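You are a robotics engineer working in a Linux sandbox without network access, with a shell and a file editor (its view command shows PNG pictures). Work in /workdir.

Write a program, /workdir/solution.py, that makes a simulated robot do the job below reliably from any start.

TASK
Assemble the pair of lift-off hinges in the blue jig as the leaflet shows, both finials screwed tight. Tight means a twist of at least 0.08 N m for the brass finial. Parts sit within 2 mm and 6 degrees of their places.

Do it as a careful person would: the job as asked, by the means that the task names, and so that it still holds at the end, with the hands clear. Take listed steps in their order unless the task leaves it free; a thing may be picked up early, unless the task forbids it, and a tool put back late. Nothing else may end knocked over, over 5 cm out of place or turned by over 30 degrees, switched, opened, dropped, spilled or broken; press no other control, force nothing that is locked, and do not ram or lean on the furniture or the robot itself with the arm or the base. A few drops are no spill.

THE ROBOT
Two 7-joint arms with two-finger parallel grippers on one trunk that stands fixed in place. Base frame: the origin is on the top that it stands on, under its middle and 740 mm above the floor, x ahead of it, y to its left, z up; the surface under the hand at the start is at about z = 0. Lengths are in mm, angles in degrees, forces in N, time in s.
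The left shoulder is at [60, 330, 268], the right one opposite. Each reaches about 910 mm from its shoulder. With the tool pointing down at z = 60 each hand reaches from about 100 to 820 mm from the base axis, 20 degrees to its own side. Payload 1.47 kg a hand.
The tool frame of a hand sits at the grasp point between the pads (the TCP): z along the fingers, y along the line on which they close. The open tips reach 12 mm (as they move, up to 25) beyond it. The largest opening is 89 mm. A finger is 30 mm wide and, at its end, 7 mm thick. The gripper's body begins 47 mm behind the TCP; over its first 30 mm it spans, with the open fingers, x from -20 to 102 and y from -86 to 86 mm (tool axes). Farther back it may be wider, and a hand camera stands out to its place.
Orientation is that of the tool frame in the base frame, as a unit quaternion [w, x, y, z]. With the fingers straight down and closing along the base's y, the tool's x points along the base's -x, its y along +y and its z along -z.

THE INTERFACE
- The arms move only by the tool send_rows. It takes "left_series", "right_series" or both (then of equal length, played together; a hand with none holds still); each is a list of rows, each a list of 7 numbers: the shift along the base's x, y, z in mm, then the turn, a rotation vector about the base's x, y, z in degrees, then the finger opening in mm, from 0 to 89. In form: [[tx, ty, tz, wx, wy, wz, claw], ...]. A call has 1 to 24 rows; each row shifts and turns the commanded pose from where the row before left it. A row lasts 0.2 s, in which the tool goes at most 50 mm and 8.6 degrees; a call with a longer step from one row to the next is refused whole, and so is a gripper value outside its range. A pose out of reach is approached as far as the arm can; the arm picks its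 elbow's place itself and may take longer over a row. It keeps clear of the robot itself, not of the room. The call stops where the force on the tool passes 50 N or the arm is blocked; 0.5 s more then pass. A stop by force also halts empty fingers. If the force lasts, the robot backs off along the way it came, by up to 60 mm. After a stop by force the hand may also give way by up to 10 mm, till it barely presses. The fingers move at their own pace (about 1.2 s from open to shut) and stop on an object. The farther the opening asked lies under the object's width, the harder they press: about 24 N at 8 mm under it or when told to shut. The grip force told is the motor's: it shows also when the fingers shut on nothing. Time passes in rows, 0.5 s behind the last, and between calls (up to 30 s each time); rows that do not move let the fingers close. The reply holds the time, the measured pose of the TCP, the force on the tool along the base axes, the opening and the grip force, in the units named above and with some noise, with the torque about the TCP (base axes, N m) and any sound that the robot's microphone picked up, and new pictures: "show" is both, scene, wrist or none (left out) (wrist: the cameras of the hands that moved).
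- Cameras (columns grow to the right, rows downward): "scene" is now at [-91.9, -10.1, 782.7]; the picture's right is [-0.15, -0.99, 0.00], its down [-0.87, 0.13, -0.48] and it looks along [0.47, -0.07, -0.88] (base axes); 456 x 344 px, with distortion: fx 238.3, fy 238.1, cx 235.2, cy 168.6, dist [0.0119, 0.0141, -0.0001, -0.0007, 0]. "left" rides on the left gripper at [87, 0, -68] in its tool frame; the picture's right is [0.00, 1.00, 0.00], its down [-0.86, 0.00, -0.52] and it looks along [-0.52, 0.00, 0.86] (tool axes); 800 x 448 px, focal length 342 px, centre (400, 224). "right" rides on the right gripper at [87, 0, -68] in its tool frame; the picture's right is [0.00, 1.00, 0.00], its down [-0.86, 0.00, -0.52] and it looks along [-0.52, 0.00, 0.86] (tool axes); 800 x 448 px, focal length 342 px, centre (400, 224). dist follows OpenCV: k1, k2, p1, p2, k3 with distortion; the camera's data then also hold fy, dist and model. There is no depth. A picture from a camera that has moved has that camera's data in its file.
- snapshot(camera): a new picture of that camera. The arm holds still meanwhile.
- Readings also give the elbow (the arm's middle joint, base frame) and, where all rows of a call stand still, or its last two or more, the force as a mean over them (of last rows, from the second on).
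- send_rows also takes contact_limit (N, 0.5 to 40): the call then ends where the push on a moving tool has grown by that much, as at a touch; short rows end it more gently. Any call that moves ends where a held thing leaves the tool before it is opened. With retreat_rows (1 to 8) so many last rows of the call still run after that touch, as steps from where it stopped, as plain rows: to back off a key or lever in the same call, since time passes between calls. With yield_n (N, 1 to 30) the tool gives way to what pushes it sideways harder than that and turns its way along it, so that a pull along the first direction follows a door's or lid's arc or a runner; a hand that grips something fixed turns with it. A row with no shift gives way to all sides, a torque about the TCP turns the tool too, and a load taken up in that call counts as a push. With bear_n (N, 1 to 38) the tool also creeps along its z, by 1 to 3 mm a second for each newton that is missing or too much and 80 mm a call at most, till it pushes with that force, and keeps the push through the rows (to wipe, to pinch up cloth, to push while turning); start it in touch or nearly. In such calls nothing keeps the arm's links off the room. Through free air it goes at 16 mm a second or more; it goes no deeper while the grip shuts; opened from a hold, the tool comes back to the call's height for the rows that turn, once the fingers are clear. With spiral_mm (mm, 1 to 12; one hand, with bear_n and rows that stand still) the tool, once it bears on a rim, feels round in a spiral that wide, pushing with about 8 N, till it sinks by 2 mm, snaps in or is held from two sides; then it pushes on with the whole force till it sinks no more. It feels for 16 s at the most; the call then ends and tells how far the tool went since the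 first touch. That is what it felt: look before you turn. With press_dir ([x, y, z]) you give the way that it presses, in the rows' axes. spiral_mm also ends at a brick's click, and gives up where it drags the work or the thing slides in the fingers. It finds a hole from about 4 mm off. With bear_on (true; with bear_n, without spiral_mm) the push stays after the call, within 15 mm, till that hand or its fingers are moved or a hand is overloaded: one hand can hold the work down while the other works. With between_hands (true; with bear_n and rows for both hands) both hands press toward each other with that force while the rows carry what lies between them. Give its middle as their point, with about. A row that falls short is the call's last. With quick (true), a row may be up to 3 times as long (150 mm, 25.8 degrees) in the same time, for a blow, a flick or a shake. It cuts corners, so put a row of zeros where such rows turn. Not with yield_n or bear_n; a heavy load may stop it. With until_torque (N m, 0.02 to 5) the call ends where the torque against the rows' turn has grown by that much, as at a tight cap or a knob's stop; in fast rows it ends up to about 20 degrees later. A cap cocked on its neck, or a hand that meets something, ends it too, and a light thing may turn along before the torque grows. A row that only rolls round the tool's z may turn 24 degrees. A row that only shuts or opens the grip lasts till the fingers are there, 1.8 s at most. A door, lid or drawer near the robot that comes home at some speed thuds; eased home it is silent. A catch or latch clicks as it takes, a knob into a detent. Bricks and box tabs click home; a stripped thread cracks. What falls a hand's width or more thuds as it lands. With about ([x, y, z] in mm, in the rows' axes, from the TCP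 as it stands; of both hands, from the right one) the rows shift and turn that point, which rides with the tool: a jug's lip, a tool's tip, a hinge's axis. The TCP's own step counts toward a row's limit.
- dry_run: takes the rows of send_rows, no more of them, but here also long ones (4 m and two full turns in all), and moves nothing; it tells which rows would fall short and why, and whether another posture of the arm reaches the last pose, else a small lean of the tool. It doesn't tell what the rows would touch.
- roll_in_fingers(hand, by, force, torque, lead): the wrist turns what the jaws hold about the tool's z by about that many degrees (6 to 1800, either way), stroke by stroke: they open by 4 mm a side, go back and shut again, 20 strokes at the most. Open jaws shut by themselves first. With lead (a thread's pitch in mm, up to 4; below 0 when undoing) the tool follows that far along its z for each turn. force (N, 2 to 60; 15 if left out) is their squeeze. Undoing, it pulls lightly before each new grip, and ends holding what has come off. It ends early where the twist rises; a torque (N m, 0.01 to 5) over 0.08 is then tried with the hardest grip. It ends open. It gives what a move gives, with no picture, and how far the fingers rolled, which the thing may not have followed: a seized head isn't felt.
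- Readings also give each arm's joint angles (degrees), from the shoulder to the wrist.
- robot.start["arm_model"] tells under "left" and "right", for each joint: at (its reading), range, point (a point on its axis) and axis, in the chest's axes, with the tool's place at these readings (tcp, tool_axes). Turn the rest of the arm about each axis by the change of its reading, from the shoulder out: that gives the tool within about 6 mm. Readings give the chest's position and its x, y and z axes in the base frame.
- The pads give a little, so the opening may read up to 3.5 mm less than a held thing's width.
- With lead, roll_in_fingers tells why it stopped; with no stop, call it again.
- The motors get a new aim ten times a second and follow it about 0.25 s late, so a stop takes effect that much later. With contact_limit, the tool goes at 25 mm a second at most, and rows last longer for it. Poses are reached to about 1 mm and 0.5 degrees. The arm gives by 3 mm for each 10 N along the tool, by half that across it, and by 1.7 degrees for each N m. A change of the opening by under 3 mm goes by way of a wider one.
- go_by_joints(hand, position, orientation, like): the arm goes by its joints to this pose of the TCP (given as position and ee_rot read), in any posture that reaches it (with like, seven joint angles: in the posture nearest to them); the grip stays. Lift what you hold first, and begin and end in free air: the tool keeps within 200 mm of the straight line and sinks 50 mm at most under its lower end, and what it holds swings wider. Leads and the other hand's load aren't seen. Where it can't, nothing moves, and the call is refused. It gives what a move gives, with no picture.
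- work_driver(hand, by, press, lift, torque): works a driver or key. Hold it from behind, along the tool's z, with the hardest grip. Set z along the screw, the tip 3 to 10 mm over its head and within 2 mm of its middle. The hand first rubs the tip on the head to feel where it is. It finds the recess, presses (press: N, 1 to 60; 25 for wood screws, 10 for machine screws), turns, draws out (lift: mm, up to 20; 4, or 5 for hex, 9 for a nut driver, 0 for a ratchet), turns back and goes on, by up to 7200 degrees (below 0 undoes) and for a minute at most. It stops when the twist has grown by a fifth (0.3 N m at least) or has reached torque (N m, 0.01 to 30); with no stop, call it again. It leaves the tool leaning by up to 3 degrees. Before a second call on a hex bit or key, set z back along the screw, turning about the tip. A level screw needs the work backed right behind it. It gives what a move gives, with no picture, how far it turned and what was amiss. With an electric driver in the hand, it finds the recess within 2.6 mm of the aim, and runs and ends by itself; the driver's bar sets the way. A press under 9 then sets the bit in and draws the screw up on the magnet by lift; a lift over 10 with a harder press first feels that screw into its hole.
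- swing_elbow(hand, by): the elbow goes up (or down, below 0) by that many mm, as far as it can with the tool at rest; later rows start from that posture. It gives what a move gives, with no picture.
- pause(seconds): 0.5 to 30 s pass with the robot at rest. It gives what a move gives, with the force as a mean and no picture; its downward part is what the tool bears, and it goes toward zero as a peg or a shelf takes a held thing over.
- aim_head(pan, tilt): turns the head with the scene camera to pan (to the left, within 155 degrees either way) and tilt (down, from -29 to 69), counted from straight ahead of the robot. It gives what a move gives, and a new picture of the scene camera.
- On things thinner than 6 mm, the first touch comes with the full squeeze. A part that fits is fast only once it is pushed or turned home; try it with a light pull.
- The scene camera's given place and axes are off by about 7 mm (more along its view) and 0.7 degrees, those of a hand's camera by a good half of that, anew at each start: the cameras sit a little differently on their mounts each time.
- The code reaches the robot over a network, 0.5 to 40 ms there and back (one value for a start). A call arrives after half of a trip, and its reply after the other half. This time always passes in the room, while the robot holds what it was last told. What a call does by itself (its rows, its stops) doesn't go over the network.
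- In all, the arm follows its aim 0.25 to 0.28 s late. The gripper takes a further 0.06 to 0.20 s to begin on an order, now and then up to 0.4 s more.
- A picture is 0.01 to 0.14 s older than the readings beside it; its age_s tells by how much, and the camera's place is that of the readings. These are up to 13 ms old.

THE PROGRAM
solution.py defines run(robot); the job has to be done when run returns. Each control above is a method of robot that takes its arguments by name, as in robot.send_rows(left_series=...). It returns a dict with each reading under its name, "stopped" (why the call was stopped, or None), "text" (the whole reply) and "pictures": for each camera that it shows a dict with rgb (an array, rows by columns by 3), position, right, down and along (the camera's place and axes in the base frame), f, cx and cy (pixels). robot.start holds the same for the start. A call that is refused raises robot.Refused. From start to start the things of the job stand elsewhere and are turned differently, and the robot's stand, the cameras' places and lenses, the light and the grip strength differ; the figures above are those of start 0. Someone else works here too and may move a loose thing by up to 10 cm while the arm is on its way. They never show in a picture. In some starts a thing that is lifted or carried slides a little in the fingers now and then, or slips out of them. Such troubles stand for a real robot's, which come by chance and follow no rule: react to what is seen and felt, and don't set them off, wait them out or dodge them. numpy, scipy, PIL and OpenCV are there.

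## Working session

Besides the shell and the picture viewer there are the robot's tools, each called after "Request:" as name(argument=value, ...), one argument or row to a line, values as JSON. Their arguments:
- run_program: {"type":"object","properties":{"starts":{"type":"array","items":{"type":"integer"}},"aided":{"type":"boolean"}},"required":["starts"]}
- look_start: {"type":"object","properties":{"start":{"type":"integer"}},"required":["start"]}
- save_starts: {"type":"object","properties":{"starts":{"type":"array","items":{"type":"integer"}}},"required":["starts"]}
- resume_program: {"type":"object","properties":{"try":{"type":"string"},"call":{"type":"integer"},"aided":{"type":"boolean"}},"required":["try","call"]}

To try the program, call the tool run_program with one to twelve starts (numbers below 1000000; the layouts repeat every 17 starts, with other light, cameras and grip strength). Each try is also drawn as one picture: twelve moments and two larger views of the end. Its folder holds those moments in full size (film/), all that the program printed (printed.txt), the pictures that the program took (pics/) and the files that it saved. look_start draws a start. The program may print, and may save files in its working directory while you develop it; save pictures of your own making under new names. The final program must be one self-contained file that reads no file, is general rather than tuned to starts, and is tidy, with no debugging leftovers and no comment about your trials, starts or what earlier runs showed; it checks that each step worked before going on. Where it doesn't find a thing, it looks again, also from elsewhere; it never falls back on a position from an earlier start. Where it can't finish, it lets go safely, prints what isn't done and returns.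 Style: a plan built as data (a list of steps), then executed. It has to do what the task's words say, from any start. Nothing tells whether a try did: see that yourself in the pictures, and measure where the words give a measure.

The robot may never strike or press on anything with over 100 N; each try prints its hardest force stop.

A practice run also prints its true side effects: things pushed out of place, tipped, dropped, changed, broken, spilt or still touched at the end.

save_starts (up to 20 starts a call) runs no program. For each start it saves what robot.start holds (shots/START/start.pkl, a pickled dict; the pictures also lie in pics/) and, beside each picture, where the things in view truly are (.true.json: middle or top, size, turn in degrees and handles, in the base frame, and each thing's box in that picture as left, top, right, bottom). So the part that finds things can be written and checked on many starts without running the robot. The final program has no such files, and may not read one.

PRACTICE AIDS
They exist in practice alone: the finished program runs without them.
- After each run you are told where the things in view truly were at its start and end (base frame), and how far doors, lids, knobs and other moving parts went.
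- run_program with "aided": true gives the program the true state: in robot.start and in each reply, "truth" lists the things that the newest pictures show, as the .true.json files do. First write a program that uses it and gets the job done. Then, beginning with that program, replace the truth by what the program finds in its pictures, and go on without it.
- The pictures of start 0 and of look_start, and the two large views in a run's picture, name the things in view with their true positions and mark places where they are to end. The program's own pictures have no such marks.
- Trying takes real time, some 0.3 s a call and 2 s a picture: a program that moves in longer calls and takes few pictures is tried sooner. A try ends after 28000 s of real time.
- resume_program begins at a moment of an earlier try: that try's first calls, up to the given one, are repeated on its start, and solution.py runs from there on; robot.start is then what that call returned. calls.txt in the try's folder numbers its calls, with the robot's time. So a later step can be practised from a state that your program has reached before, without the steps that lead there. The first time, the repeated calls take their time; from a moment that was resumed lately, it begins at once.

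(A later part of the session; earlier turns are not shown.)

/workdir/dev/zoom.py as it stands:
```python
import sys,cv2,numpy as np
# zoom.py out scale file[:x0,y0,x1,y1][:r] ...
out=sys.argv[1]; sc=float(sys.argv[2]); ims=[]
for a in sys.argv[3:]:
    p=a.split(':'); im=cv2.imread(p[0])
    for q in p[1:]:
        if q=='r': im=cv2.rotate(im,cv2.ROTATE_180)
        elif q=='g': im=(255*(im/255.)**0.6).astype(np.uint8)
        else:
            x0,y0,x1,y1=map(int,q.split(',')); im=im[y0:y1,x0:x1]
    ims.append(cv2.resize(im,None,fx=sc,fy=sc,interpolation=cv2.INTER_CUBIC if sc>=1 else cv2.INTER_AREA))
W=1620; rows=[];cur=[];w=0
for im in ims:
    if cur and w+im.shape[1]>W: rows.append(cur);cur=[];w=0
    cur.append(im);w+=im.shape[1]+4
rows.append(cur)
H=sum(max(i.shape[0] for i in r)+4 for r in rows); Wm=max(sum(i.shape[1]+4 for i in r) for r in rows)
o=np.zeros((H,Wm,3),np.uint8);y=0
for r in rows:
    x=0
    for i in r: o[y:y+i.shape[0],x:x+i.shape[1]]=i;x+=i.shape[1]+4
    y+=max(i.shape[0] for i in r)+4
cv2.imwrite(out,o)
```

```bash
cd /workdir; head -22 runs/009_start0/printed.txt | cut -c1-150; tail -2 runs/009_start0/calls.txt; P=runs/009_start0/pics; F=($(ls $P/*.png | tail -n 10)); python3 dev/zoom.py /tmp/a.png 1 $(for i in 0 1 2 3 4 7 8 9; do echo ${F[$i]}:200,100,600,448:g; done)
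```

```text
r  t84.0 p[ 246.6 -302.5  159.6] e[-0.4  1.3 -0.2] er[-0.3  0.2  0.2] F[ 0.  -0.5  0.2] T[ 0.   -0.01 -0.03] w29.5 g0.0  
r  t84.9 p[ 248.8 -302.9   88.9] e[ 1.8  0.9 -0.9] er[-0.2  0.4  0.1] F[1.3 0.1 0.2] T[ 0.02  0.04 -0.01] w29.5 g0.0  
[ 247.16409505 -302.99563667   23.99999091] 0.8091011724795155
r  t87.1 p[ 248.1 -301.9   49.2] e[ 0.9  1.1 -0.6] er[-0.2  0.2  0.2] F[ 0.8 -0.5 -0.3] T[ 0.    0.01 -0.03] w29.5 g0.1  
r grip t88.2 p[ 248.3 -301.9   49.3] e[ 1.1  1.1 -0.5] er[-0.2  0.1  0.2] F[ 1.2 -0.3  1.8] T[ 0.01 -0.03  0.  ] w15.7 g24.0  
r  t89.3 p[ 245.2 -300.6  167.4] e[-1.9  2.4 -2.5] er[-0.2  0.2  0.2] F[-0.1 -1.  -0.4] T[-0.02 -0.03  0.  ] w15.7 g24.3  
r  t91.6 p[ 329.7 -135.9  153.8] e[-0.3  1.1 -0. ] er[-0.2  0.2  0.2] F[ 0.1 -0.2  0.5] T[0.01 0.01 0.  ] w15.7 g24.0  
r  t92.5 p[ 330.  -136.7  139.6] e[ 0.   0.3 -0.2] er[-0.2  0.2  0.2] F[ 0.6  0.2 -0.2] T[-0.01  0.04  0.  ] w15.7 g23.6  
r down t93.5 p[ 329.7 -136.   134.9] e[ 0.   0.7 -0.7] er[-0.2  0.2  0.2] F[-0.9 -0.4  0.5] T[ 0.    0.02 -0.01] w15.7 g24.0  
r down t94.4 p[ 330.9 -136.   131.2] e[ 1.2  0.7 -0.4] er[-0.2  0.2  0.2] F[ 0.1 -0.5 -0.6] T[-0.02  0.04 -0.03] w15.7 g23.7  
r down t95.3 p[ 330.6 -136.4  126.9] e[ 0.9  0.3 -0.7] er[-0.2  0.2  0.2] F[-0.3  0.8  0.1] T[0.   0.05 0.01] w15.7 g23.7  
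r down t96.3 p[ 330.3 -136.6  122.6] e[ 0.6  0.1 -1. ] er[-0.2  0.2  0.2] F[-0.4 -0.8 -0.7] T[ 0.   -0.02 -0.01] w15.7 g23.5  
r down t97.2 p[ 329.9 -136.5  118.4] e[ 0.2  0.2 -1.2] er[-0.2  0.2  0.2] F[-0.4 -0.1  0.5] T[ 0.    0.   -0.01] w15.7 g23.9  
r down t98.1 p[ 329.9 -136.   114.3] e[ 0.2  0.7 -1.3] er[-0.2  0.2  0.2] F[-0.4  0.7 -0.2] T[-0.01  0.01 -0.04] w15.7 g23.9  
r down t99.0 p[ 329.3 -135.9  110.2] e[-0.4  0.8 -1.4] er[-0.2  0.2  0.2] F[-0.2  0.8  0.2] T[-0.02  0.    0.  ] w15.7 g24.2  
r down t100.0 p[ 329.6 -135.9  106.3] e[-0.1  0.8 -1.3] er[-0.2  0.2  0.2] F[ 0.1 -0.2  0.2] T[-0.01 -0.01 -0.01] w15.7 g24.3  
r down t100.9 p[ 330.5 -135.9  103.2] e[ 0.8  0.8 -0.4] er[-0.2  0.2  0.2] F[ 0.5 -0.4 -0.2] T[ 0.   -0.01  0.  ] w15.7 g23.9  
r down t101.8 p[ 330.3 -136.9   99.7] e[ 0.6 -0.2  0.1] er[-0.2  0.2  0.2] F[-0.3  0.9  0.5] T[ 0.04 -0.04  0.  ] w15.7 g24.0  
r down t102.7 p[ 330.4 -136.8   94.8] e[ 0.7 -0.1 -0.8] er[-0.2  0.2  0.2] F[-0.2  0.9  0.5] T[ 0.   -0.03 -0.01] w15.7 g23.9  
r down t103.7 p[ 329.3 -136.5   91.1] e[-0.4  0.2 -0.5] er[-0.2  0.2  0.2] F[-0.3  0.4  0.1] T[ 0.02  0.02 -0.01] w15.7 g24.0  
r down t104.6 p[ 329.4 -136.3   87.1] e[-0.3  0.4 -0.5] er[-0.2  0.2  0.2] F[-0.1  0.6  0. ] T[ 0.02 -0.02 -0.02] w15.7 g24.3  
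r down t105.5 p[ 329.5 -136.3   82.9] e[-0.2  0.4 -0.7] er[-0.2  0.2  0.2] F[0.7 0.3 0. ] T[ 0.01 -0.01  0.04] w15.7 g24.2  
110 126.7 s send_rows
111 126.7 s snapshot
```

View /tmp/a.png

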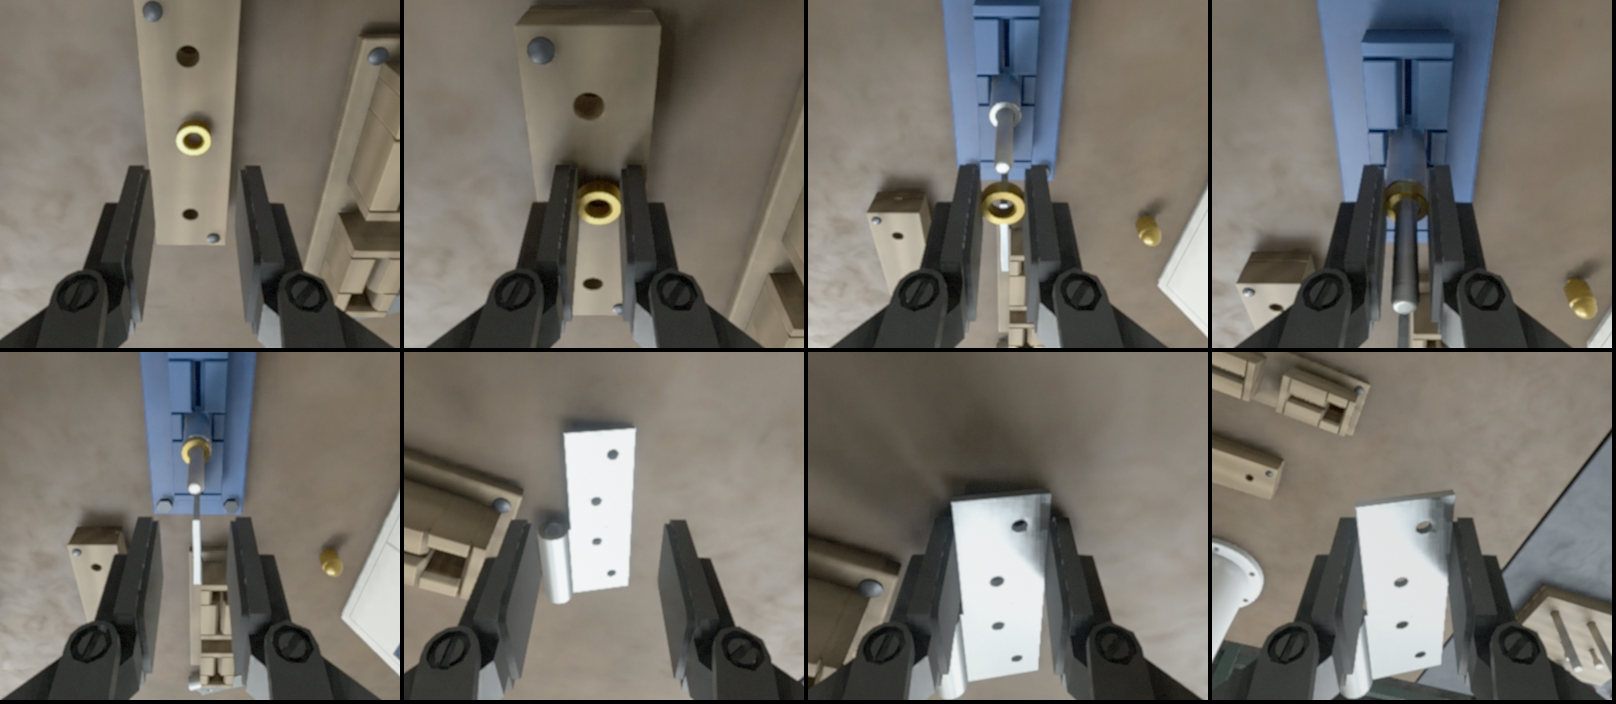

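```bash
cd /workdir && ls -la . src dev runs && cat src/10_geometry.py src/20_shapes.py
```

```text
.:
total 60
drwxr-xr-x  8 agent agent  4096 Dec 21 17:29 .
drwxr-xr-x 22 root  root   4096 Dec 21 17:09 ..
drwxr-xr-x  2 agent agent  4096 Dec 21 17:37 dev
drwxr-xr-x  2 agent agent  4096 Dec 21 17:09 pics
drwxr-xr-x  9 agent agent  4096 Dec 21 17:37 runs
drwxr-xr-x 39 agent agent  4096 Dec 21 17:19 shots
-rw-r--r--  1 agent agent 25102 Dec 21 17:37 solution.py
drwxr-xr-x  2 agent agent  4096 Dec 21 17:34 src
drwxr-xr-x  3 agent agent  4096 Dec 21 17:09 start0

dev:
total 72
drwxr-xr-x 2 agent agent 4096 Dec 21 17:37 .
drwxr-xr-x 8 agent agent 4096 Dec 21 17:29 ..
-rw-r--r-- 1 agent agent 3888 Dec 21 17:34 arm0.py
-rw-r--r-- 1 agent agent 2177 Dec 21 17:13 base.py
-rw-r--r-- 1 agent agent 3083 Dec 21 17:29 d1.py
-rw-r--r-- 1 agent agent 1262 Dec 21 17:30 d2.py
-rw-r--r-- 1 agent agent 4233 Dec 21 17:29 dims.py
-rw-r--r-- 1 agent agent  622 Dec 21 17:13 e1.py
-rw-r--r-- 1 agent agent 1153 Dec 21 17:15 e2.py
-rw-r--r-- 1 agent agent 1955 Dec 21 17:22 e3.py
-rw-r--r-- 1 agent agent  940 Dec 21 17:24 e4.py
-rw-r--r-- 1 agent agent 1364 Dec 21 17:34 e5.py
-rw-r--r-- 1 agent agent 2016 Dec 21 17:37 e6.py
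-rw-r--r-- 1 agent agent  106 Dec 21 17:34 mk.sh
-rw-r--r-- 1 agent agent 1681 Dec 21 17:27 rect.py
-rw-r--r-- 1 agent agent 2296 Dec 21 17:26 sfm.py
-rw-r--r-- 1 agent agent  941 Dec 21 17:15 zoom.py

runs:
total 36
drwxr-xr-x 9 agent agent 4096 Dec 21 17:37 .
drwxr-xr-x 8 agent agent 4096 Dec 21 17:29 ..
drwxr-xr-x 3 agent agent 4096 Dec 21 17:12 002_start1
drwxr-xr-x 4 agent agent 4096 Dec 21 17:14 003_start0
drwxr-xr-x 4 agent agent 4096 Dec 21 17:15 004_start0
drwxr-xr-x 4 agent agent 4096 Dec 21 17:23 006_start0
drwxr-xr-x 4 agent agent 4096 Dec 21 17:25 007_start0
drwxr-xr-x 4 agent agent 4096 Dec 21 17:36 008_start0
drwxr-xr-x 4 agent agent 4096 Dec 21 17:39 009_start0

src:
total 32
drwxr-xr-x 2 agent agent 4096 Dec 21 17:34 .
drwxr-xr-x 8 agent agent 4096 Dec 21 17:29 ..
-rw-r--r-- 1 agent agent 6834 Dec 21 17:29 10_geometry.py
-rw-r--r-- 1 agent agent 3461 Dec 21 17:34 20_shapes.py
-rw-r--r-- 1 agent agent 8903 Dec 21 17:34 30_vision.py
import itertools
import math

import cv2
import numpy as np
from scipy.spatial.transform import Rotation

X, Y, Z = np.eye(3)
HANDS = ("left", "right")


# ---------------------------------------------------------------- geometry

def vec(*values):
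    return np.array(values, float)


def unit(v):
    v = np.asarray(v, float)
    return v / np.maximum(np.linalg.norm(v, axis=-1, keepdims=True), 1e-9)


def norm(v):
    return float(np.linalg.norm(v))


def turn(axis, degrees):
    return Rotation.from_rotvec(unit(axis) * math.radians(degrees)).as_matrix()


def from_rotvec(degrees):
    return Rotation.from_rotvec(np.radians(degrees)).as_matrix()


def to_rotvec(R):
    return np.degrees(Rotation.from_matrix(R).as_rotvec())


def angle_between(a, b):
    return math.degrees(math.acos(np.clip(unit(a) @ unit(b), -1, 1)))


def axes_from(z, x):
    """The right-handed axes with this z, and with x as near to the given one as can be."""
    z = unit(z)
    y = np.cross(z, x)
    if norm(y) < 1e-6:
        y = np.cross(z, np.roll(z, 1) + vec(0.1, 0.2, 0.3))
    y = unit(y)
    return np.column_stack([np.cross(y, z), y, z])


class Pose:
    """A rigid placement: axes R and origin p."""

    def __init__(self, R=None, p=(0, 0, 0)):
        self.R = np.eye(3) if R is None else np.array(R, float)
        self.p = np.array(p, float)

    def __matmul__(self, other):
        return Pose(self.R @ other.R, self.R @ other.p + self.p)

    def inv(self):
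        return Pose(self.R.T, -self.R.T @ self.p)

    def at(self, points):
        return np.asarray(points, float) @ self.R.T + self.p

    def local(self, points):
        return (np.asarray(points, float) - self.p) @ self.R

    def shifted(self, by):
        return Pose(self.R, self.p + by)

    def nudged(self, step):
        """Moved by three lengths and three angles in its own axes."""
        return self @ Pose(from_rotvec(step[3:]), step[:3])

    def step_to(self, other):
        between = self.inv() @ other
        return np.r_[between.p, to_rotvec(between.R)]

    def toward(self, other, share):
        spin = to_rotvec(other.R @ self.R.T)
        return Pose(from_rotvec(spin * share) @ self.R, self.p + (other.p - self.p) * share)


class Shape:
    """A rigid thing: the edges that pictures show of it, and the solids that it is made of."""

    def __init__(self):
        self.lines, self.circles, self.rods, self.domes, self.boxes = [], [], [], [], []

    def loop(self, *corners):
        self.lines += [(vec(*a), vec(*b)) for a, b in zip(corners, corners[1:] + corners[:1])]

    def box(self, a, b, edges="all"):
        lo, hi = np.minimum(a, b).astype(float), np.maximum(a, b).astype(float)
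        self.boxes.append((lo, hi))
        ring = [(lo[0], lo[1]), (hi[0], lo[1]), (hi[0], hi[1]), (lo[0], hi[1])]
        if edges:
            self.loop(*[(x, y, hi[2]) for x, y in ring])
        if edges == "all":
            self.loop(*[(x, y, lo[2]) for x, y in ring])
            self.lines += [(vec(x, y, lo[2]), vec(x, y, hi[2])) for x, y in ring]

    def circle(self, centre, radius, axis=Z):
        self.circles.append((vec(*centre), radius, axes_from(axis, X)))

    def rod(self, z0, z1, radius, chamfer=0.0):
        """A cylinder round the shape's z axis."""
        self.rods.append((z0, z1, radius))
        for z, inward in ((z0, chamfer), (z1, -chamfer)):
            self.circle((0, 0, z + inward), radius)

    def outline(self, eye, spacing):
        """Points and tangents on all edges and silhouettes, as seen from eye (own axes)."""
        lines = list(self.lines)
        reach = max(norm(eye[:2]), 1e-6)
        for z0, z1, radius in self.rods:
            spread = math.acos(min(radius / reach, 1.0))
            for side in (-spread, spread):
                a = math.atan2(eye[1], eye[0]) + side
                foot = vec(radius * math.cos(a), radius * math.sin(a), 0)
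                lines.append((foot + z0 * Z, foot + z1 * Z))
        circles = list(self.circles)
        for z, radius in self.domes:
            sight = eye - z * Z
            near = radius / norm(sight)
            circles.append((z * Z + sight * near ** 2, radius * math.sqrt(1 - near ** 2), axes_from(sight, X)))
        points, tangents = [], []
        for a, b in lines:
            count = max(1, int(norm(b - a) / spacing + 0.37))
            points.append(a + np.outer((np.arange(count) + 0.5) / count, b - a))
            tangents.append(np.tile(unit(b - a), (count, 1)))
        for centre, radius, axes in circles:
            count = max(8, int(2 * math.pi * radius / spacing + 0.37))
            a = np.arange(count) * 2 * math.pi / count
            points.append(centre + radius * np.c_[np.cos(a), np.sin(a)] @ axes[:, :2].T)
            tangents.append(np.c_[-np.sin(a), np.cos(a)] @ axes[:, :2].T)
        return np.vstack(points), np.vstack(tangents)

    def hides(self, points, eye, swell=-0.2):
        """Which points lie behind one of the solids, grown by swell, as seen from eye (own axes)."""
        sight = eye - points
        sight = np.where(np.abs(sight) < 1e-9, 1e-9, sight)
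        hidden = np.zeros(len(points), bool)

        def slab(lo, hi, columns):
            a = (lo - swell - points[:, columns]) / sight[:, columns]
            b = (hi + swell - points[:, columns]) / sight[:, columns]
            return np.minimum(a, b).max(axis=1), np.maximum(a, b).min(axis=1)

        def round_span(offset, direction, radius):
            aa = (direction ** 2).sum(axis=1)
            middle = -(offset * direction).sum(axis=1) / aa
            half = np.sqrt(np.maximum(middle ** 2 - ((offset ** 2).sum(axis=1) - (radius + swell) ** 2) / aa, 0))
            return middle - half, middle + half

        spans = [slab(lo, hi, slice(0, 3)) for lo, hi in self.boxes]
        for z0, z1, radius in self.rods:
            (a, b), (c, d) = slab(z0, z1, slice(2, 3)), round_span(points[:, :2], sight[:, :2], radius)
            spans.append((np.maximum(a, c), np.minimum(b, d)))
        spans += [round_span(points - z * Z, sight, radius) for z, radius in self.domes]
        for enter, leave in spans:
            hidden |= np.maximum(enter, 0) < np.minimum(leave, 1) - 1e-9
        return hidden

    def distance(self, points):
        """The signed distance of points (own axes) from the solids."""
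        def boxed(q):
            return np.linalg.norm(np.maximum(q, 0), axis=-1) + np.minimum(q.max(axis=-1), 0)

        gaps = [boxed(np.maximum(lo - points, points - hi)) for lo, hi in self.boxes]
        radial, height = np.hypot(points[..., 0], points[..., 1]), points[..., 2]
        gaps += [boxed(np.stack([radial - r, np.maximum(z0 - height, height - z1)], -1)) for z0, z1, r in self.rods]
        gaps += [np.hypot(radial, height - z) - r for z, r in self.domes]
        return np.min(gaps, axis=0)


# ---------------------------------------------------------------- the things of the job (mm)
# The jig's axes: x across it, y along it to the left. A part's z is its axis as assembled,
# from its lower end; a leaf's x points from the knuckle to the plate.

JIG_TOP, BLOCK_TOP, STATION = 10.0, 24.0, 66.0
KNUCKLE, LEAF_HEIGHT, RING_HEIGHT, PIN_LENGTH = 47.0, 100.0, 6.0, 76.0


def slotted_blocks(shape, side, floor, top, walls, slots, pockets):
    for spans, gap in ((slots, 4.2), (pockets, 10.2)):
        for (y0, y1), half in itertools.product(spans, (1, -1)):
            shape.box((half * gap, side * y0, floor), (half * 17, side * y1, top), "top")
    for y0, y1 in walls:
        shape.box((-17, side * y0, floor), (17, side * y1, top), "top")


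def jig_shape():
    shape = Shape()
    shape.box((-36, -149.9, 0.8), (36, 149.9, 9.3))
    for side in (1, -1):
        slotted_blocks(shape, side, 9, 28, [(18.3, 23.8), (118.2, 123.6)], [(25.5, 55.8), (76.2, 116.5)], [(57.5, 74.5)])
        for x in (-26, 26):
            shape.box((x - 6, side * 134, 9), (x + 6, side * 146, 16), None)
    return shape


def rack_shape(side):
    shape = Shape()
    shape.box((-27.8, -87.7, 0.8), (27.8, 87.7, 7.6))
    slotted_blocks(shape, side, 7, 36.5, [(-77.4, -71.9), (-9.9, -4.4), (18.4, 23.9), (75.8, 81.4)],
                   [(-51.7, -11.5), (25.6, 55.8)], [(-70.1, -53.3), (57.4, 74.2)])
    return shape


def block_shape(side):
    shape = Shape()
    shape.box((-20.1, -70.1, 0.8), (20.1, 70.1, BLOCK_TOP))
    shape.circle((0, side * 45, BLOCK_TOP), 4)
    return shape


def leaf_shape(knuckle_from, width, hole_columns):
    shape = Shape()
    shape.rod(knuckle_from, knuckle_from + KNUCKLE, 8)
    for z in (knuckle_from, knuckle_from + KNUCKLE):
        shape.circle((0, 0, z), 4.2)
    shape.box((8.2, -1.5, 0), (width, 1.5, LEAF_HEIGHT))
    outer, inner = hole_columns
    for (x, z), y in itertools.product(((outer, 12), (inner, 37), (inner, 63), (outer, 88)), (1.5, -1.5)):
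        shape.circle((x, y, z), 2, Y)
    return shape


def pin_shape():
    shape = Shape()
    shape.rod(0, PIN_LENGTH, 3.9, chamfer=0.7)
    return shape


def ring_shape():
    shape = Shape()
    shape.rod(0, RING_HEIGHT, 7.9)
    for z in (0, RING_HEIGHT):
        shape.circle((0, 0, z), 4.3)
    return shape


def finial_shape():
    shape = Shape()
    shape.rod(0, 6, 3)
    shape.rod(6, 18, 8.3)
    shape.domes.append((18, 8))
    return shape


SHAPES = {"frame leaf": leaf_shape(0, 50, (38, 29)), "door leaf": leaf_shape(53, 40, (30, 22)),
          "pin": pin_shape(), "ring": ring_shape(), "finial": finial_shape()}


def tip_reach(opening):
    """How far the finger tips stand beyond the TCP: the fingers swing on 55 mm links."""
    return math.sqrt(55 ** 2 - ((min(opening, 89) - 18) / 2) ** 2) - 30


def hand_shape(opening):
    """Fingers, links, body, camera and wrist, in the tool's axes."""
    shape, tip, half = Shape(), tip_reach(opening), opening / 2
    for s in (1, -1):
        shape.box((-16, s * half, tip - 40), (16, s * (half + 7), tip), None)
        shape.box((-10, s * half, tip - 40), (10, s * (half + 13), tip - 14), None)
        shape.box((-17, s * (half + 2), tip - 54), (17, s * (half + 20), tip - 36), None)
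        shape.box((-17, s * (half + 8), -75), (17, s * (half + 35), tip - 50), None)
    shape.box((-20, -50, -80), (20, 50, -47), None)
    shape.box((-40, -62, -150), (40, 62, -77), None)
    return shape
```

```bash
cd /workdir && cat src/30_vision.py dev/arm0.py dev/e6.py dev/mk.sh dev/zoom.py
```

```text
# ---------------------------------------------------------------- pictures, and fitting shapes to them

MOUNT = Pose(turn(Z, 90) @ turn(X, -31.14), (86.69, 0, -67.91))   # a hand camera's design place on the tool


class Calibration:
    """What a camera's given pose is off by: on its mount, and as a shift in the base frame."""

    def __init__(self):
        self.mount = np.zeros(6)
        self.shift = np.zeros(3)


class View:
    """One picture with its camera."""

    def __init__(self, picture, calibration, opening=None):
        self.rgb = np.asarray(picture["rgb"])
        axes = np.column_stack([picture["right"], picture["down"], picture["along"]])
        self.given = Pose(Rotation.from_matrix(axes).as_matrix(), picture["position"])
        self.focal = vec(picture["f"], picture.get("fy", picture["f"]))
        self.centre = vec(picture["cx"], picture["cy"]) - 0.5
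        self.size = vec(*self.rgb.shape[1::-1])
        self.calibration = calibration
        self.opening = opening
        self._features = None

    @property
    def camera(self):
        return self.given.nudged(self.calibration.mount).shifted(self.calibration.shift)

    @property
    def tool(self):
        """Where the hand that bears the camera stood."""
        return (self.given @ MOUNT.inv()).shifted(self.calibration.shift)

    @property
    def features(self):
        """Brightness and two colour differences, in which edges are sought."""
        if self._features is None:
            tone = (self.rgb.astype(np.float32) / 255 + 0.01) ** 0.6
            red, green, blue = tone[..., 0], tone[..., 1], tone[..., 2]
            self._features = np.dstack([cv2.GaussianBlur(tone.mean(axis=2), (0, 0), 0.6),
                                        cv2.GaussianBlur(red - blue, (0, 0), 1.0) * 0.6,
                                        cv2.GaussianBlur(green - (red + blue) / 2, (0, 0), 1.0) * 0.6])
        return self._features

    def project(self, points):
        q = self.camera.local(points)
        return q[..., :2] / np.maximum(q[..., 2:], 1.0) * self.focal + self.centre

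    def rays(self, pixels):
        flat = (np.asarray(pixels, float) - self.centre) / self.focal
        return unit(np.concatenate([flat, np.ones(flat.shape[:-1] + (1,))], -1) @ self.camera.R.T)

    def on_level(self, pixels, z):
        """Where the rays through these pixels meet the height z."""
        rays, eye = self.rays(pixels), self.camera.p
        return eye + rays * ((z - eye[2]) / np.minimum(rays[..., 2:], -0.05))

    def sees(self, points, others=(), margin=6):
        """Which points are in the picture, and hidden neither by the fingers nor by the other bodies."""
        camera, pixels = self.camera, self.project(points)
        seen = (camera.local(points)[:, 2] > 25) & np.all((pixels > margin) & (pixels < self.size - margin), axis=1)
        screens = [(body.shape, body.pose, -0.2) for body in others]
        if self.opening is not None:
            screens.append((hand_shape(self.opening), self.tool, -0.3))
        for shape, pose, swell in screens:
            if seen.any():
                seen[seen] = ~shape.hides(pose.local(points[seen]), pose.local(camera.p), swell)
        return seen

    def find_edges(self, pixels, normals, reach):
        """For each pixel, the offset along its normal to the likeliest edge, and that edge's contrast."""
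        steps = np.arange(-reach - 1, reach + 1.01, 0.5)
        profile = 0
        for aside in (-1.5, 0, 1.5):
            start = pixels + aside * normals[:, ::-1] * (-1, 1)
            at = (start[:, None] + steps[None, :, None] * normals[:, None]).astype(np.float32)
            profile = profile + cv2.remap(self.features, at[..., 0], at[..., 1], cv2.INTER_CUBIC,
                                          borderMode=cv2.BORDER_REPLICATE) / 3
        slope, steps = np.linalg.norm(profile[:, 2:] - profile[:, :-2], axis=2), steps[1:-1]
        inner = slope[:, 1:-1]
        peaks = (inner > slope[:, :-2]) & (inner >= slope[:, 2:])
        merit = peaks * np.sqrt(inner) * np.exp(-0.5 * (steps[1:-1] / (0.6 * reach)) ** 2)
        best, row = merit.argmax(axis=1) + 1, np.arange(len(pixels))
        before, peak, after = slope[row, best - 1], slope[row, best], slope[row, best + 1]
        found = merit.max(axis=1) > 0
        offset = steps[best] + 0.25 * (before - after) / np.minimum(before - 2 * peak + after, -1e-9)
        return offset * found, peak * found


class Body:
    """A shape at a place. slack: how far a fit may move it, as three lengths and three angles in its own axes."""

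    def __init__(self, kind, shape, pose, slack=(20, 20, 20, 20, 20, 20)):
        self.kind, self.shape, self.pose, self.slack = kind, shape, pose, vec(*slack)
        self.support = 0.0       # the share of its visible outline that the last fit found edges for
        self.spread = None       # the covariance of its pose after that fit

    def placed(self, pose, slack=None):
        return Body(self.kind, self.shape, pose, self.slack if slack is None else slack)


def match_edges(body, view, others, reach, spacing):
    """Outline points of the body, the picture edges near them, and how the two draw apart as a point moves."""
    camera = view.camera
    points, tangents = body.shape.outline(body.pose.local(camera.p), spacing)
    points, tangents = body.pose.at(points), tangents @ body.pose.R.T
    seen = view.sees(points, [body, *others])
    points, tangents = points[seen], tangents[seen]
    pixels = view.project(points)
    along = view.project(points + 0.1 * tangents) - pixels
    across_view = np.linalg.norm(along, axis=1) * camera.local(points)[:, 2] > 0.02 * view.focal[0]
    if across_view.sum() < 4:
        return None
    points, pixels, normals = points[across_view], pixels[across_view], unit(along[across_view])[:, ::-1] * (1, -1)
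    offset, contrast = view.find_edges(pixels, normals, reach)
    q = camera.local(points)
    gain = np.c_[normals, -(normals * q[:, :2]).sum(axis=1) / q[:, 2]] * view.focal[0] / q[:, 2:]
    return points, gain @ camera.R.T, offset, contrast


def fit(bodies, views, reaches=(6, 4, 2, 2), others=(), calibrations=(), spacing=2.0):
    """Moves the bodies, and corrects the given calibrations, till outlines lie on the pictures' edges."""
    size = 6 * len(bodies) + 9 * len(calibrations)
    slack = np.concatenate([body.slack for body in bodies] + [(3, 3, 3, 0.5, 0.5, 0.5, 1, 1, 1)] * len(calibrations))
    stiffness, starts, degree = 1 / slack ** 2, [body.pose for body in bodies], math.pi / 180
    for reach in reaches:
        rows, offsets, contrasts, owners = [np.zeros((0, size))], [[]], [[]], [[]]
        for view, (i, body) in itertools.product(views, enumerate(bodies)):
            match = match_edges(body, view, [b for b in (*bodies, *others) if b is not body], reach, spacing)
            if match is None:
                continue
            points, gain, offset, contrast = match
            row = np.zeros((len(points), size))
            row[:, 6 * i:6 * i + 6] = np.c_[gain @ body.pose.R, np.cross(points - body.pose.p, gain) @ body.pose.R * degree]
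            if view.calibration in calibrations:
                at, camera = 6 * len(bodies) + 9 * calibrations.index(view.calibration), view.camera
                row[:, at:at + 9] = -np.c_[gain @ camera.R, np.cross(points - camera.p, gain) @ camera.R * degree, gain]
            for pile, item in ((rows, row), (offsets, offset), (contrasts, contrast), (owners, np.full(len(row), i))):
                pile.append(item)
        rows, offset, contrast, owner = np.vstack(rows), *map(np.concatenate, (offsets, contrasts, owners))
        moved = np.concatenate([start.step_to(body.pose) for start, body in zip(starts, bodies)]
                               + [np.r_[c.mount, c.shift] for c in calibrations])
        trust, step = (contrast / (contrast + 0.024)) ** 2 * (contrast > 0.006), np.zeros(size)
        for softness in np.geomspace(0.6 * reach, 0.2 * reach, 8):
            weight = trust / (1 + ((offset - rows @ step) / softness) ** 2)
            normal = rows.T @ (rows * weight[:, None]) + np.diag(stiffness)
            step = np.linalg.solve(normal, rows.T @ (weight * offset) - stiffness * moved)
        for i, body in enumerate(bodies):
            body.pose = body.pose.nudged(step[6 * i:6 * i + 6])
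        for i, calibration in enumerate(calibrations):
            at = 6 * len(bodies) + 9 * i
            calibration.mount = calibration.mount + step[at:at + 6]
            calibration.shift = calibration.shift + step[at + 6:at + 9]
    hit = np.clip(contrast / 0.02 - 0.25, 0, 1) * np.exp(-0.5 * ((offset - rows @ step) / 0.8) ** 2)
    spread = np.linalg.inv(normal)
    for i, body in enumerate(bodies):
        body.support = hit[owner == i].sum() / max((owner == i).sum(), 12)
        body.spread = spread[6 * i:6 * i + 6, 6 * i:6 * i + 6]

import pickle
DOWN = np.diag([-1.0, 1, -1])
LOG=[]
def orient(yaw,lean=0): return turn(Z,yaw)@turn(Y,lean)@DOWN
class Arm:
    def __init__(s,robot,name):
        s.robot,s.name,s.side=robot,name,1 if name=='left' else -1
        s.cal=Calibration(); s.bias=np.zeros(3); s.take(robot.start); s.aim=s.raw; s.claw=89.0
    def take(s,r):
        s.reply=r; q=r[s.name+'_ee_rot']; s.raw=Pose(Rotation.from_quat([*q[1:],q[0]]).as_matrix(),r[s.name+'_position'])
        s.opening=r[s.name+'_width']; s.force=vec(*r[s.name+'_wrist_force']); s.torque=vec(*r[s.name+'_ft_torque']); s.stopped=r['stopped']
    @property
    def off(s): return s.bias+s.cal.shift
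    @property
    def pose(s): return s.raw.shifted(s.off)
    @property
    def goal(s): return s.aim.shifted(s.off)
    def rows(s,path,step=40,spin=8):
        rows=[]; a=s.goal
        for b in path:
            d=b.p-a.p; v=to_rotvec(b.R@a.R.T); n=max(1,math.ceil(norm(d)/step),math.ceil(norm(v)/spin))
            rows+=[[*map(float,d/n),*map(float,v/n),float(s.claw)]]*n; a=b
        return rows
    def send(s,rows,tag='',**k):
        for i in range(0,len(rows),24):
            s.take(s.robot.send_rows(**{s.name+'_series':rows[i:i+24]},**k))
            for r in rows[i:i+24]: s.aim=Pose(from_rotvec(r[3:6])@s.aim.R,s.aim.p+r[:3])
            e=s.raw.p-s.aim.p; er=to_rotvec(s.raw.R@s.aim.R.T)
            if s.stopped or 'bear_n' in k: s.aim=s.raw
            if s.stopped: break
        extra={a:b for a,b in s.reply.items() if not a.startswith(('left_','right_','chest','head','time','text','pictures','truth','stopped','left joints','right joints'))}
        print(f"{s.name[0]} {tag} t{s.reply['time']} p{np.round(s.pose.p,1)} e{np.round(e,1)} er{np.round(er,1)} F{s.force} T{s.torque} w{s.opening} g{s.reply[s.name+'_finger_force']}",s.stopped or '',extra or '')
    def go(s,*path,step=40,spin=8,tag='',**k): s.send(s.rows(path,step,spin),tag,**k)
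    def by(s,d,**k): s.go(s.goal.shifted(vec(*d)),**k)
    def grip(s,w,n=1): s.claw=w; s.send([[0]*6+[float(w)]]*n,'grip')
    def look(s,name=''):
        r=s.robot.snapshot(camera=s.name); v=View(r['pictures'][s.name],s.cal,s.opening)
        s.bias=(v.given@MOUNT.inv()).p-s.raw.p
        LOG.append(dict(name=name,cam=s.name,pic=r['pictures'][s.name],opening=s.opening,mount=s.cal.mount,shift=s.cal.shift,truth=r.get('truth'),pose=(s.pose.p,s.pose.R,s.opening)))
        return v
    def view(s,target,dist,yaw,lean,up=0.2,via=()):
        R=orient(yaw*s.side,lean); d=unit(R@MOUNT.R@vec(0,-up,1))
        s.go(*via,Pose(R,vec(*target)-d*dist-R@MOUNT.p),tag='view'); return s.look('view')
def savelog(): pickle.dump(LOG,open('log.pkl','wb'))
def fixtures(jig):
    B={'jig':Body('jig',jig_shape(),jig,(10,10,0.01,0.01,0.01,3))}
    for s in(1,-1):
        B['rack',s]=Body('rack',rack_shape(s),jig@Pose(None,(20,s*279.85,0)),(10,10,.01,.01,.01,3))
        B['block',s]=Body('block',block_shape(s),jig@Pose(None,(-85,s*240,0)),(10,10,.01,.01,.01,3))
    return B
def calibrate(L,R,J):
    V=[]
    for a in (L,R):
        t=vec(J[0]-20,J[1]+a.side*170,15)
        V+=[a.view(t,260,20,15),a.view(t,280,90,20),a.view(t,240,180,15),a.view(t,280,250,20)]
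        a.go(Pose(orient(a.side*180),(330,a.side*330,280)),Pose(orient(a.side*90),(330,a.side*330,280)))
    B=fixtures(Pose(None,(J[0],J[1],0)))
    fit(list(B.values()),V,(10,6,4,2,2),calibrations=[L.cal,R.cal],spacing=3)
    for k,b in B.items(): print(k,b.pose.p.round(2),to_rotvec(b.pose.R).round(2),round(b.support,2))
    for a in(L,R): print(a.name,'mount',a.cal.mount.round(2).tolist(),'shift',a.cal.shift.round(2).tolist(),'bias',a.bias.round(2).tolist())
    return B,V
def truth(a,names=None):
    r=a.robot.snapshot(camera='scene')
    for t in r.get('truth',[]):
        if names is None or any(n in t['name'] for n in names): print('   T',t['name'],t['centre'],t['yaw'],t['tilt'],t['foot_top_z'])
def setup(robot):
    np.set_printoptions(suppress=True)
    L,R=Arm(robot,'left'),Arm(robot,'right')
    L.cal.mount=vec(-2.09, -1.75, 5.4, -0.5, 0.13, 0.29); L.cal.shift=vec(-0.53, -0.27, 1.94); L.bias=vec(0.13, 0.08, 0.31)
    R.cal.mount=vec(1.58,-0.29,0.40,-0.22,0.07,-0.14); R.cal.shift=vec(0.2,0.3,0.4); R.bias=vec(0.29, -0.47, -0.54)
    B=fixtures(Pose(None,(330,-70.95,0)))
    L.claw=L.opening; R.claw=R.opening
    return L,R,B
def run(robot):
    L,R,B=setup(robot); J=B['jig'].pose
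    a=R; s=-1; O=orient(90*s)
    a.claw=30
    ring=Body('ring',SHAPES['ring'],Pose(None,(247,-303.8,24)),(5,5,.01,.01,.01,.01))
    g=ring.pose.p+vec(0,0,25+0.8)
    a.go(Pose(O,g+vec(0,0,110))); a.go(Pose(O,g+vec(0,0,40))); v=a.look('pre'); fit([ring],[v]); print(ring.pose.p,ring.support)
    g=ring.pose.p+vec(0,0,25+0.8)
    a.go(Pose(O,g),step=10,contact_limit=5); a.grip(0); a.look('held')
    a.by((0,0,120))
    t=J.at((0,s*66,98))+(g-ring.pose.p)
    a.go(Pose(O,t+vec(0,0,30))); a.go(Pose(O,t+vec(0,0,16)),step=10); a.look('over')
    for i in range(16):
        a.by((0,0,-4),step=2,contact_limit=6,tag='down')
        if a.stopped: break
    a.look('in')
    a.grip(24); a.by((0,0,80)); a.look('done')
    # door leaf
    D=Body('door',SHAPES['door leaf'],Pose(axes_from(vec(-.92,-.39,0),vec(.39,-.92,-.17)),(412,-446,8)).nudged(vec(-6.75,-1.08,-4.28,0.07,-0.21,1.17)))
    a.claw=44
    a.go(Pose(O,(350,-400,200)))
    v1=a.view(D.pose.at((20,0,50)),170,90,20); v2=a.view(D.pose.at((20,0,50)),170,160,20)
    fit([D],[v1,v2]); print(D.pose.p,D.pose.R,D.support)
    zl=D.pose.R[:,2]*[1,1,0]
    G=axes_from(-Z,-zl)    # camera away from the knuckle end
    print('G',G)
    c=D.pose.at((24.1,0,25)); g=vec(c[0],c[1],tip_reach(32)+0.3)
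    a.go(Pose(G,g+vec(0,0,50))); a.look('pre'); a.go(Pose(G,g+vec(0,0,6)),step=10)
    a.go(Pose(G,g-vec(0,0,4)),step=1,contact_limit=4,tag='touch')
    a.by((0,0,1.2)); a.grip(0); a.look('held'); a.by((0,0,30),step=10); a.by((0,0,200)); a.look('lifted')
    savelog()
cd /workdir; cat src/10_geometry.py src/20_shapes.py src/30_vision.py dev/arm0.py dev/$1.py > solution.py
import sys,cv2,numpy as np
# zoom.py out scale file[:x0,y0,x1,y1][:r] ...
out=sys.argv[1]; sc=float(sys.argv[2]); ims=[]
for a in sys.argv[3:]:
    p=a.split(':'); im=cv2.imread(p[0])
    for q in p[1:]:
        if q=='r': im=cv2.rotate(im,cv2.ROTATE_180)
        elif q=='g': im=(255*(im/255.)**0.6).astype(np.uint8)
        else:
            x0,y0,x1,y1=map(int,q.split(',')); im=im[y0:y1,x0:x1]
    ims.append(cv2.resize(im,None,fx=sc,fy=sc,interpolation=cv2.INTER_CUBIC if sc>=1 else cv2.INTER_AREA))
W=1620; rows=[];cur=[];w=0
for im in ims:
    if cur and w+im.shape[1]>W: rows.append(cur);cur=[];w=0
    cur.append(im);w+=im.shape[1]+4
rows.append(cur)
H=sum(max(i.shape[0] for i in r)+4 for r in rows); Wm=max(sum(i.shape[1]+4 for i in r) for r in rows)
o=np.zeros((H,Wm,3),np.uint8);y=0
for r in rows:
    x=0
    for i in r: o[y:y+i.shape[0],x:x+i.shape[1]]=i;x+=i.shape[1]+4
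    y+=max(i.shape[0] for i in r)+4
cv2.imwrite(out,o)
```

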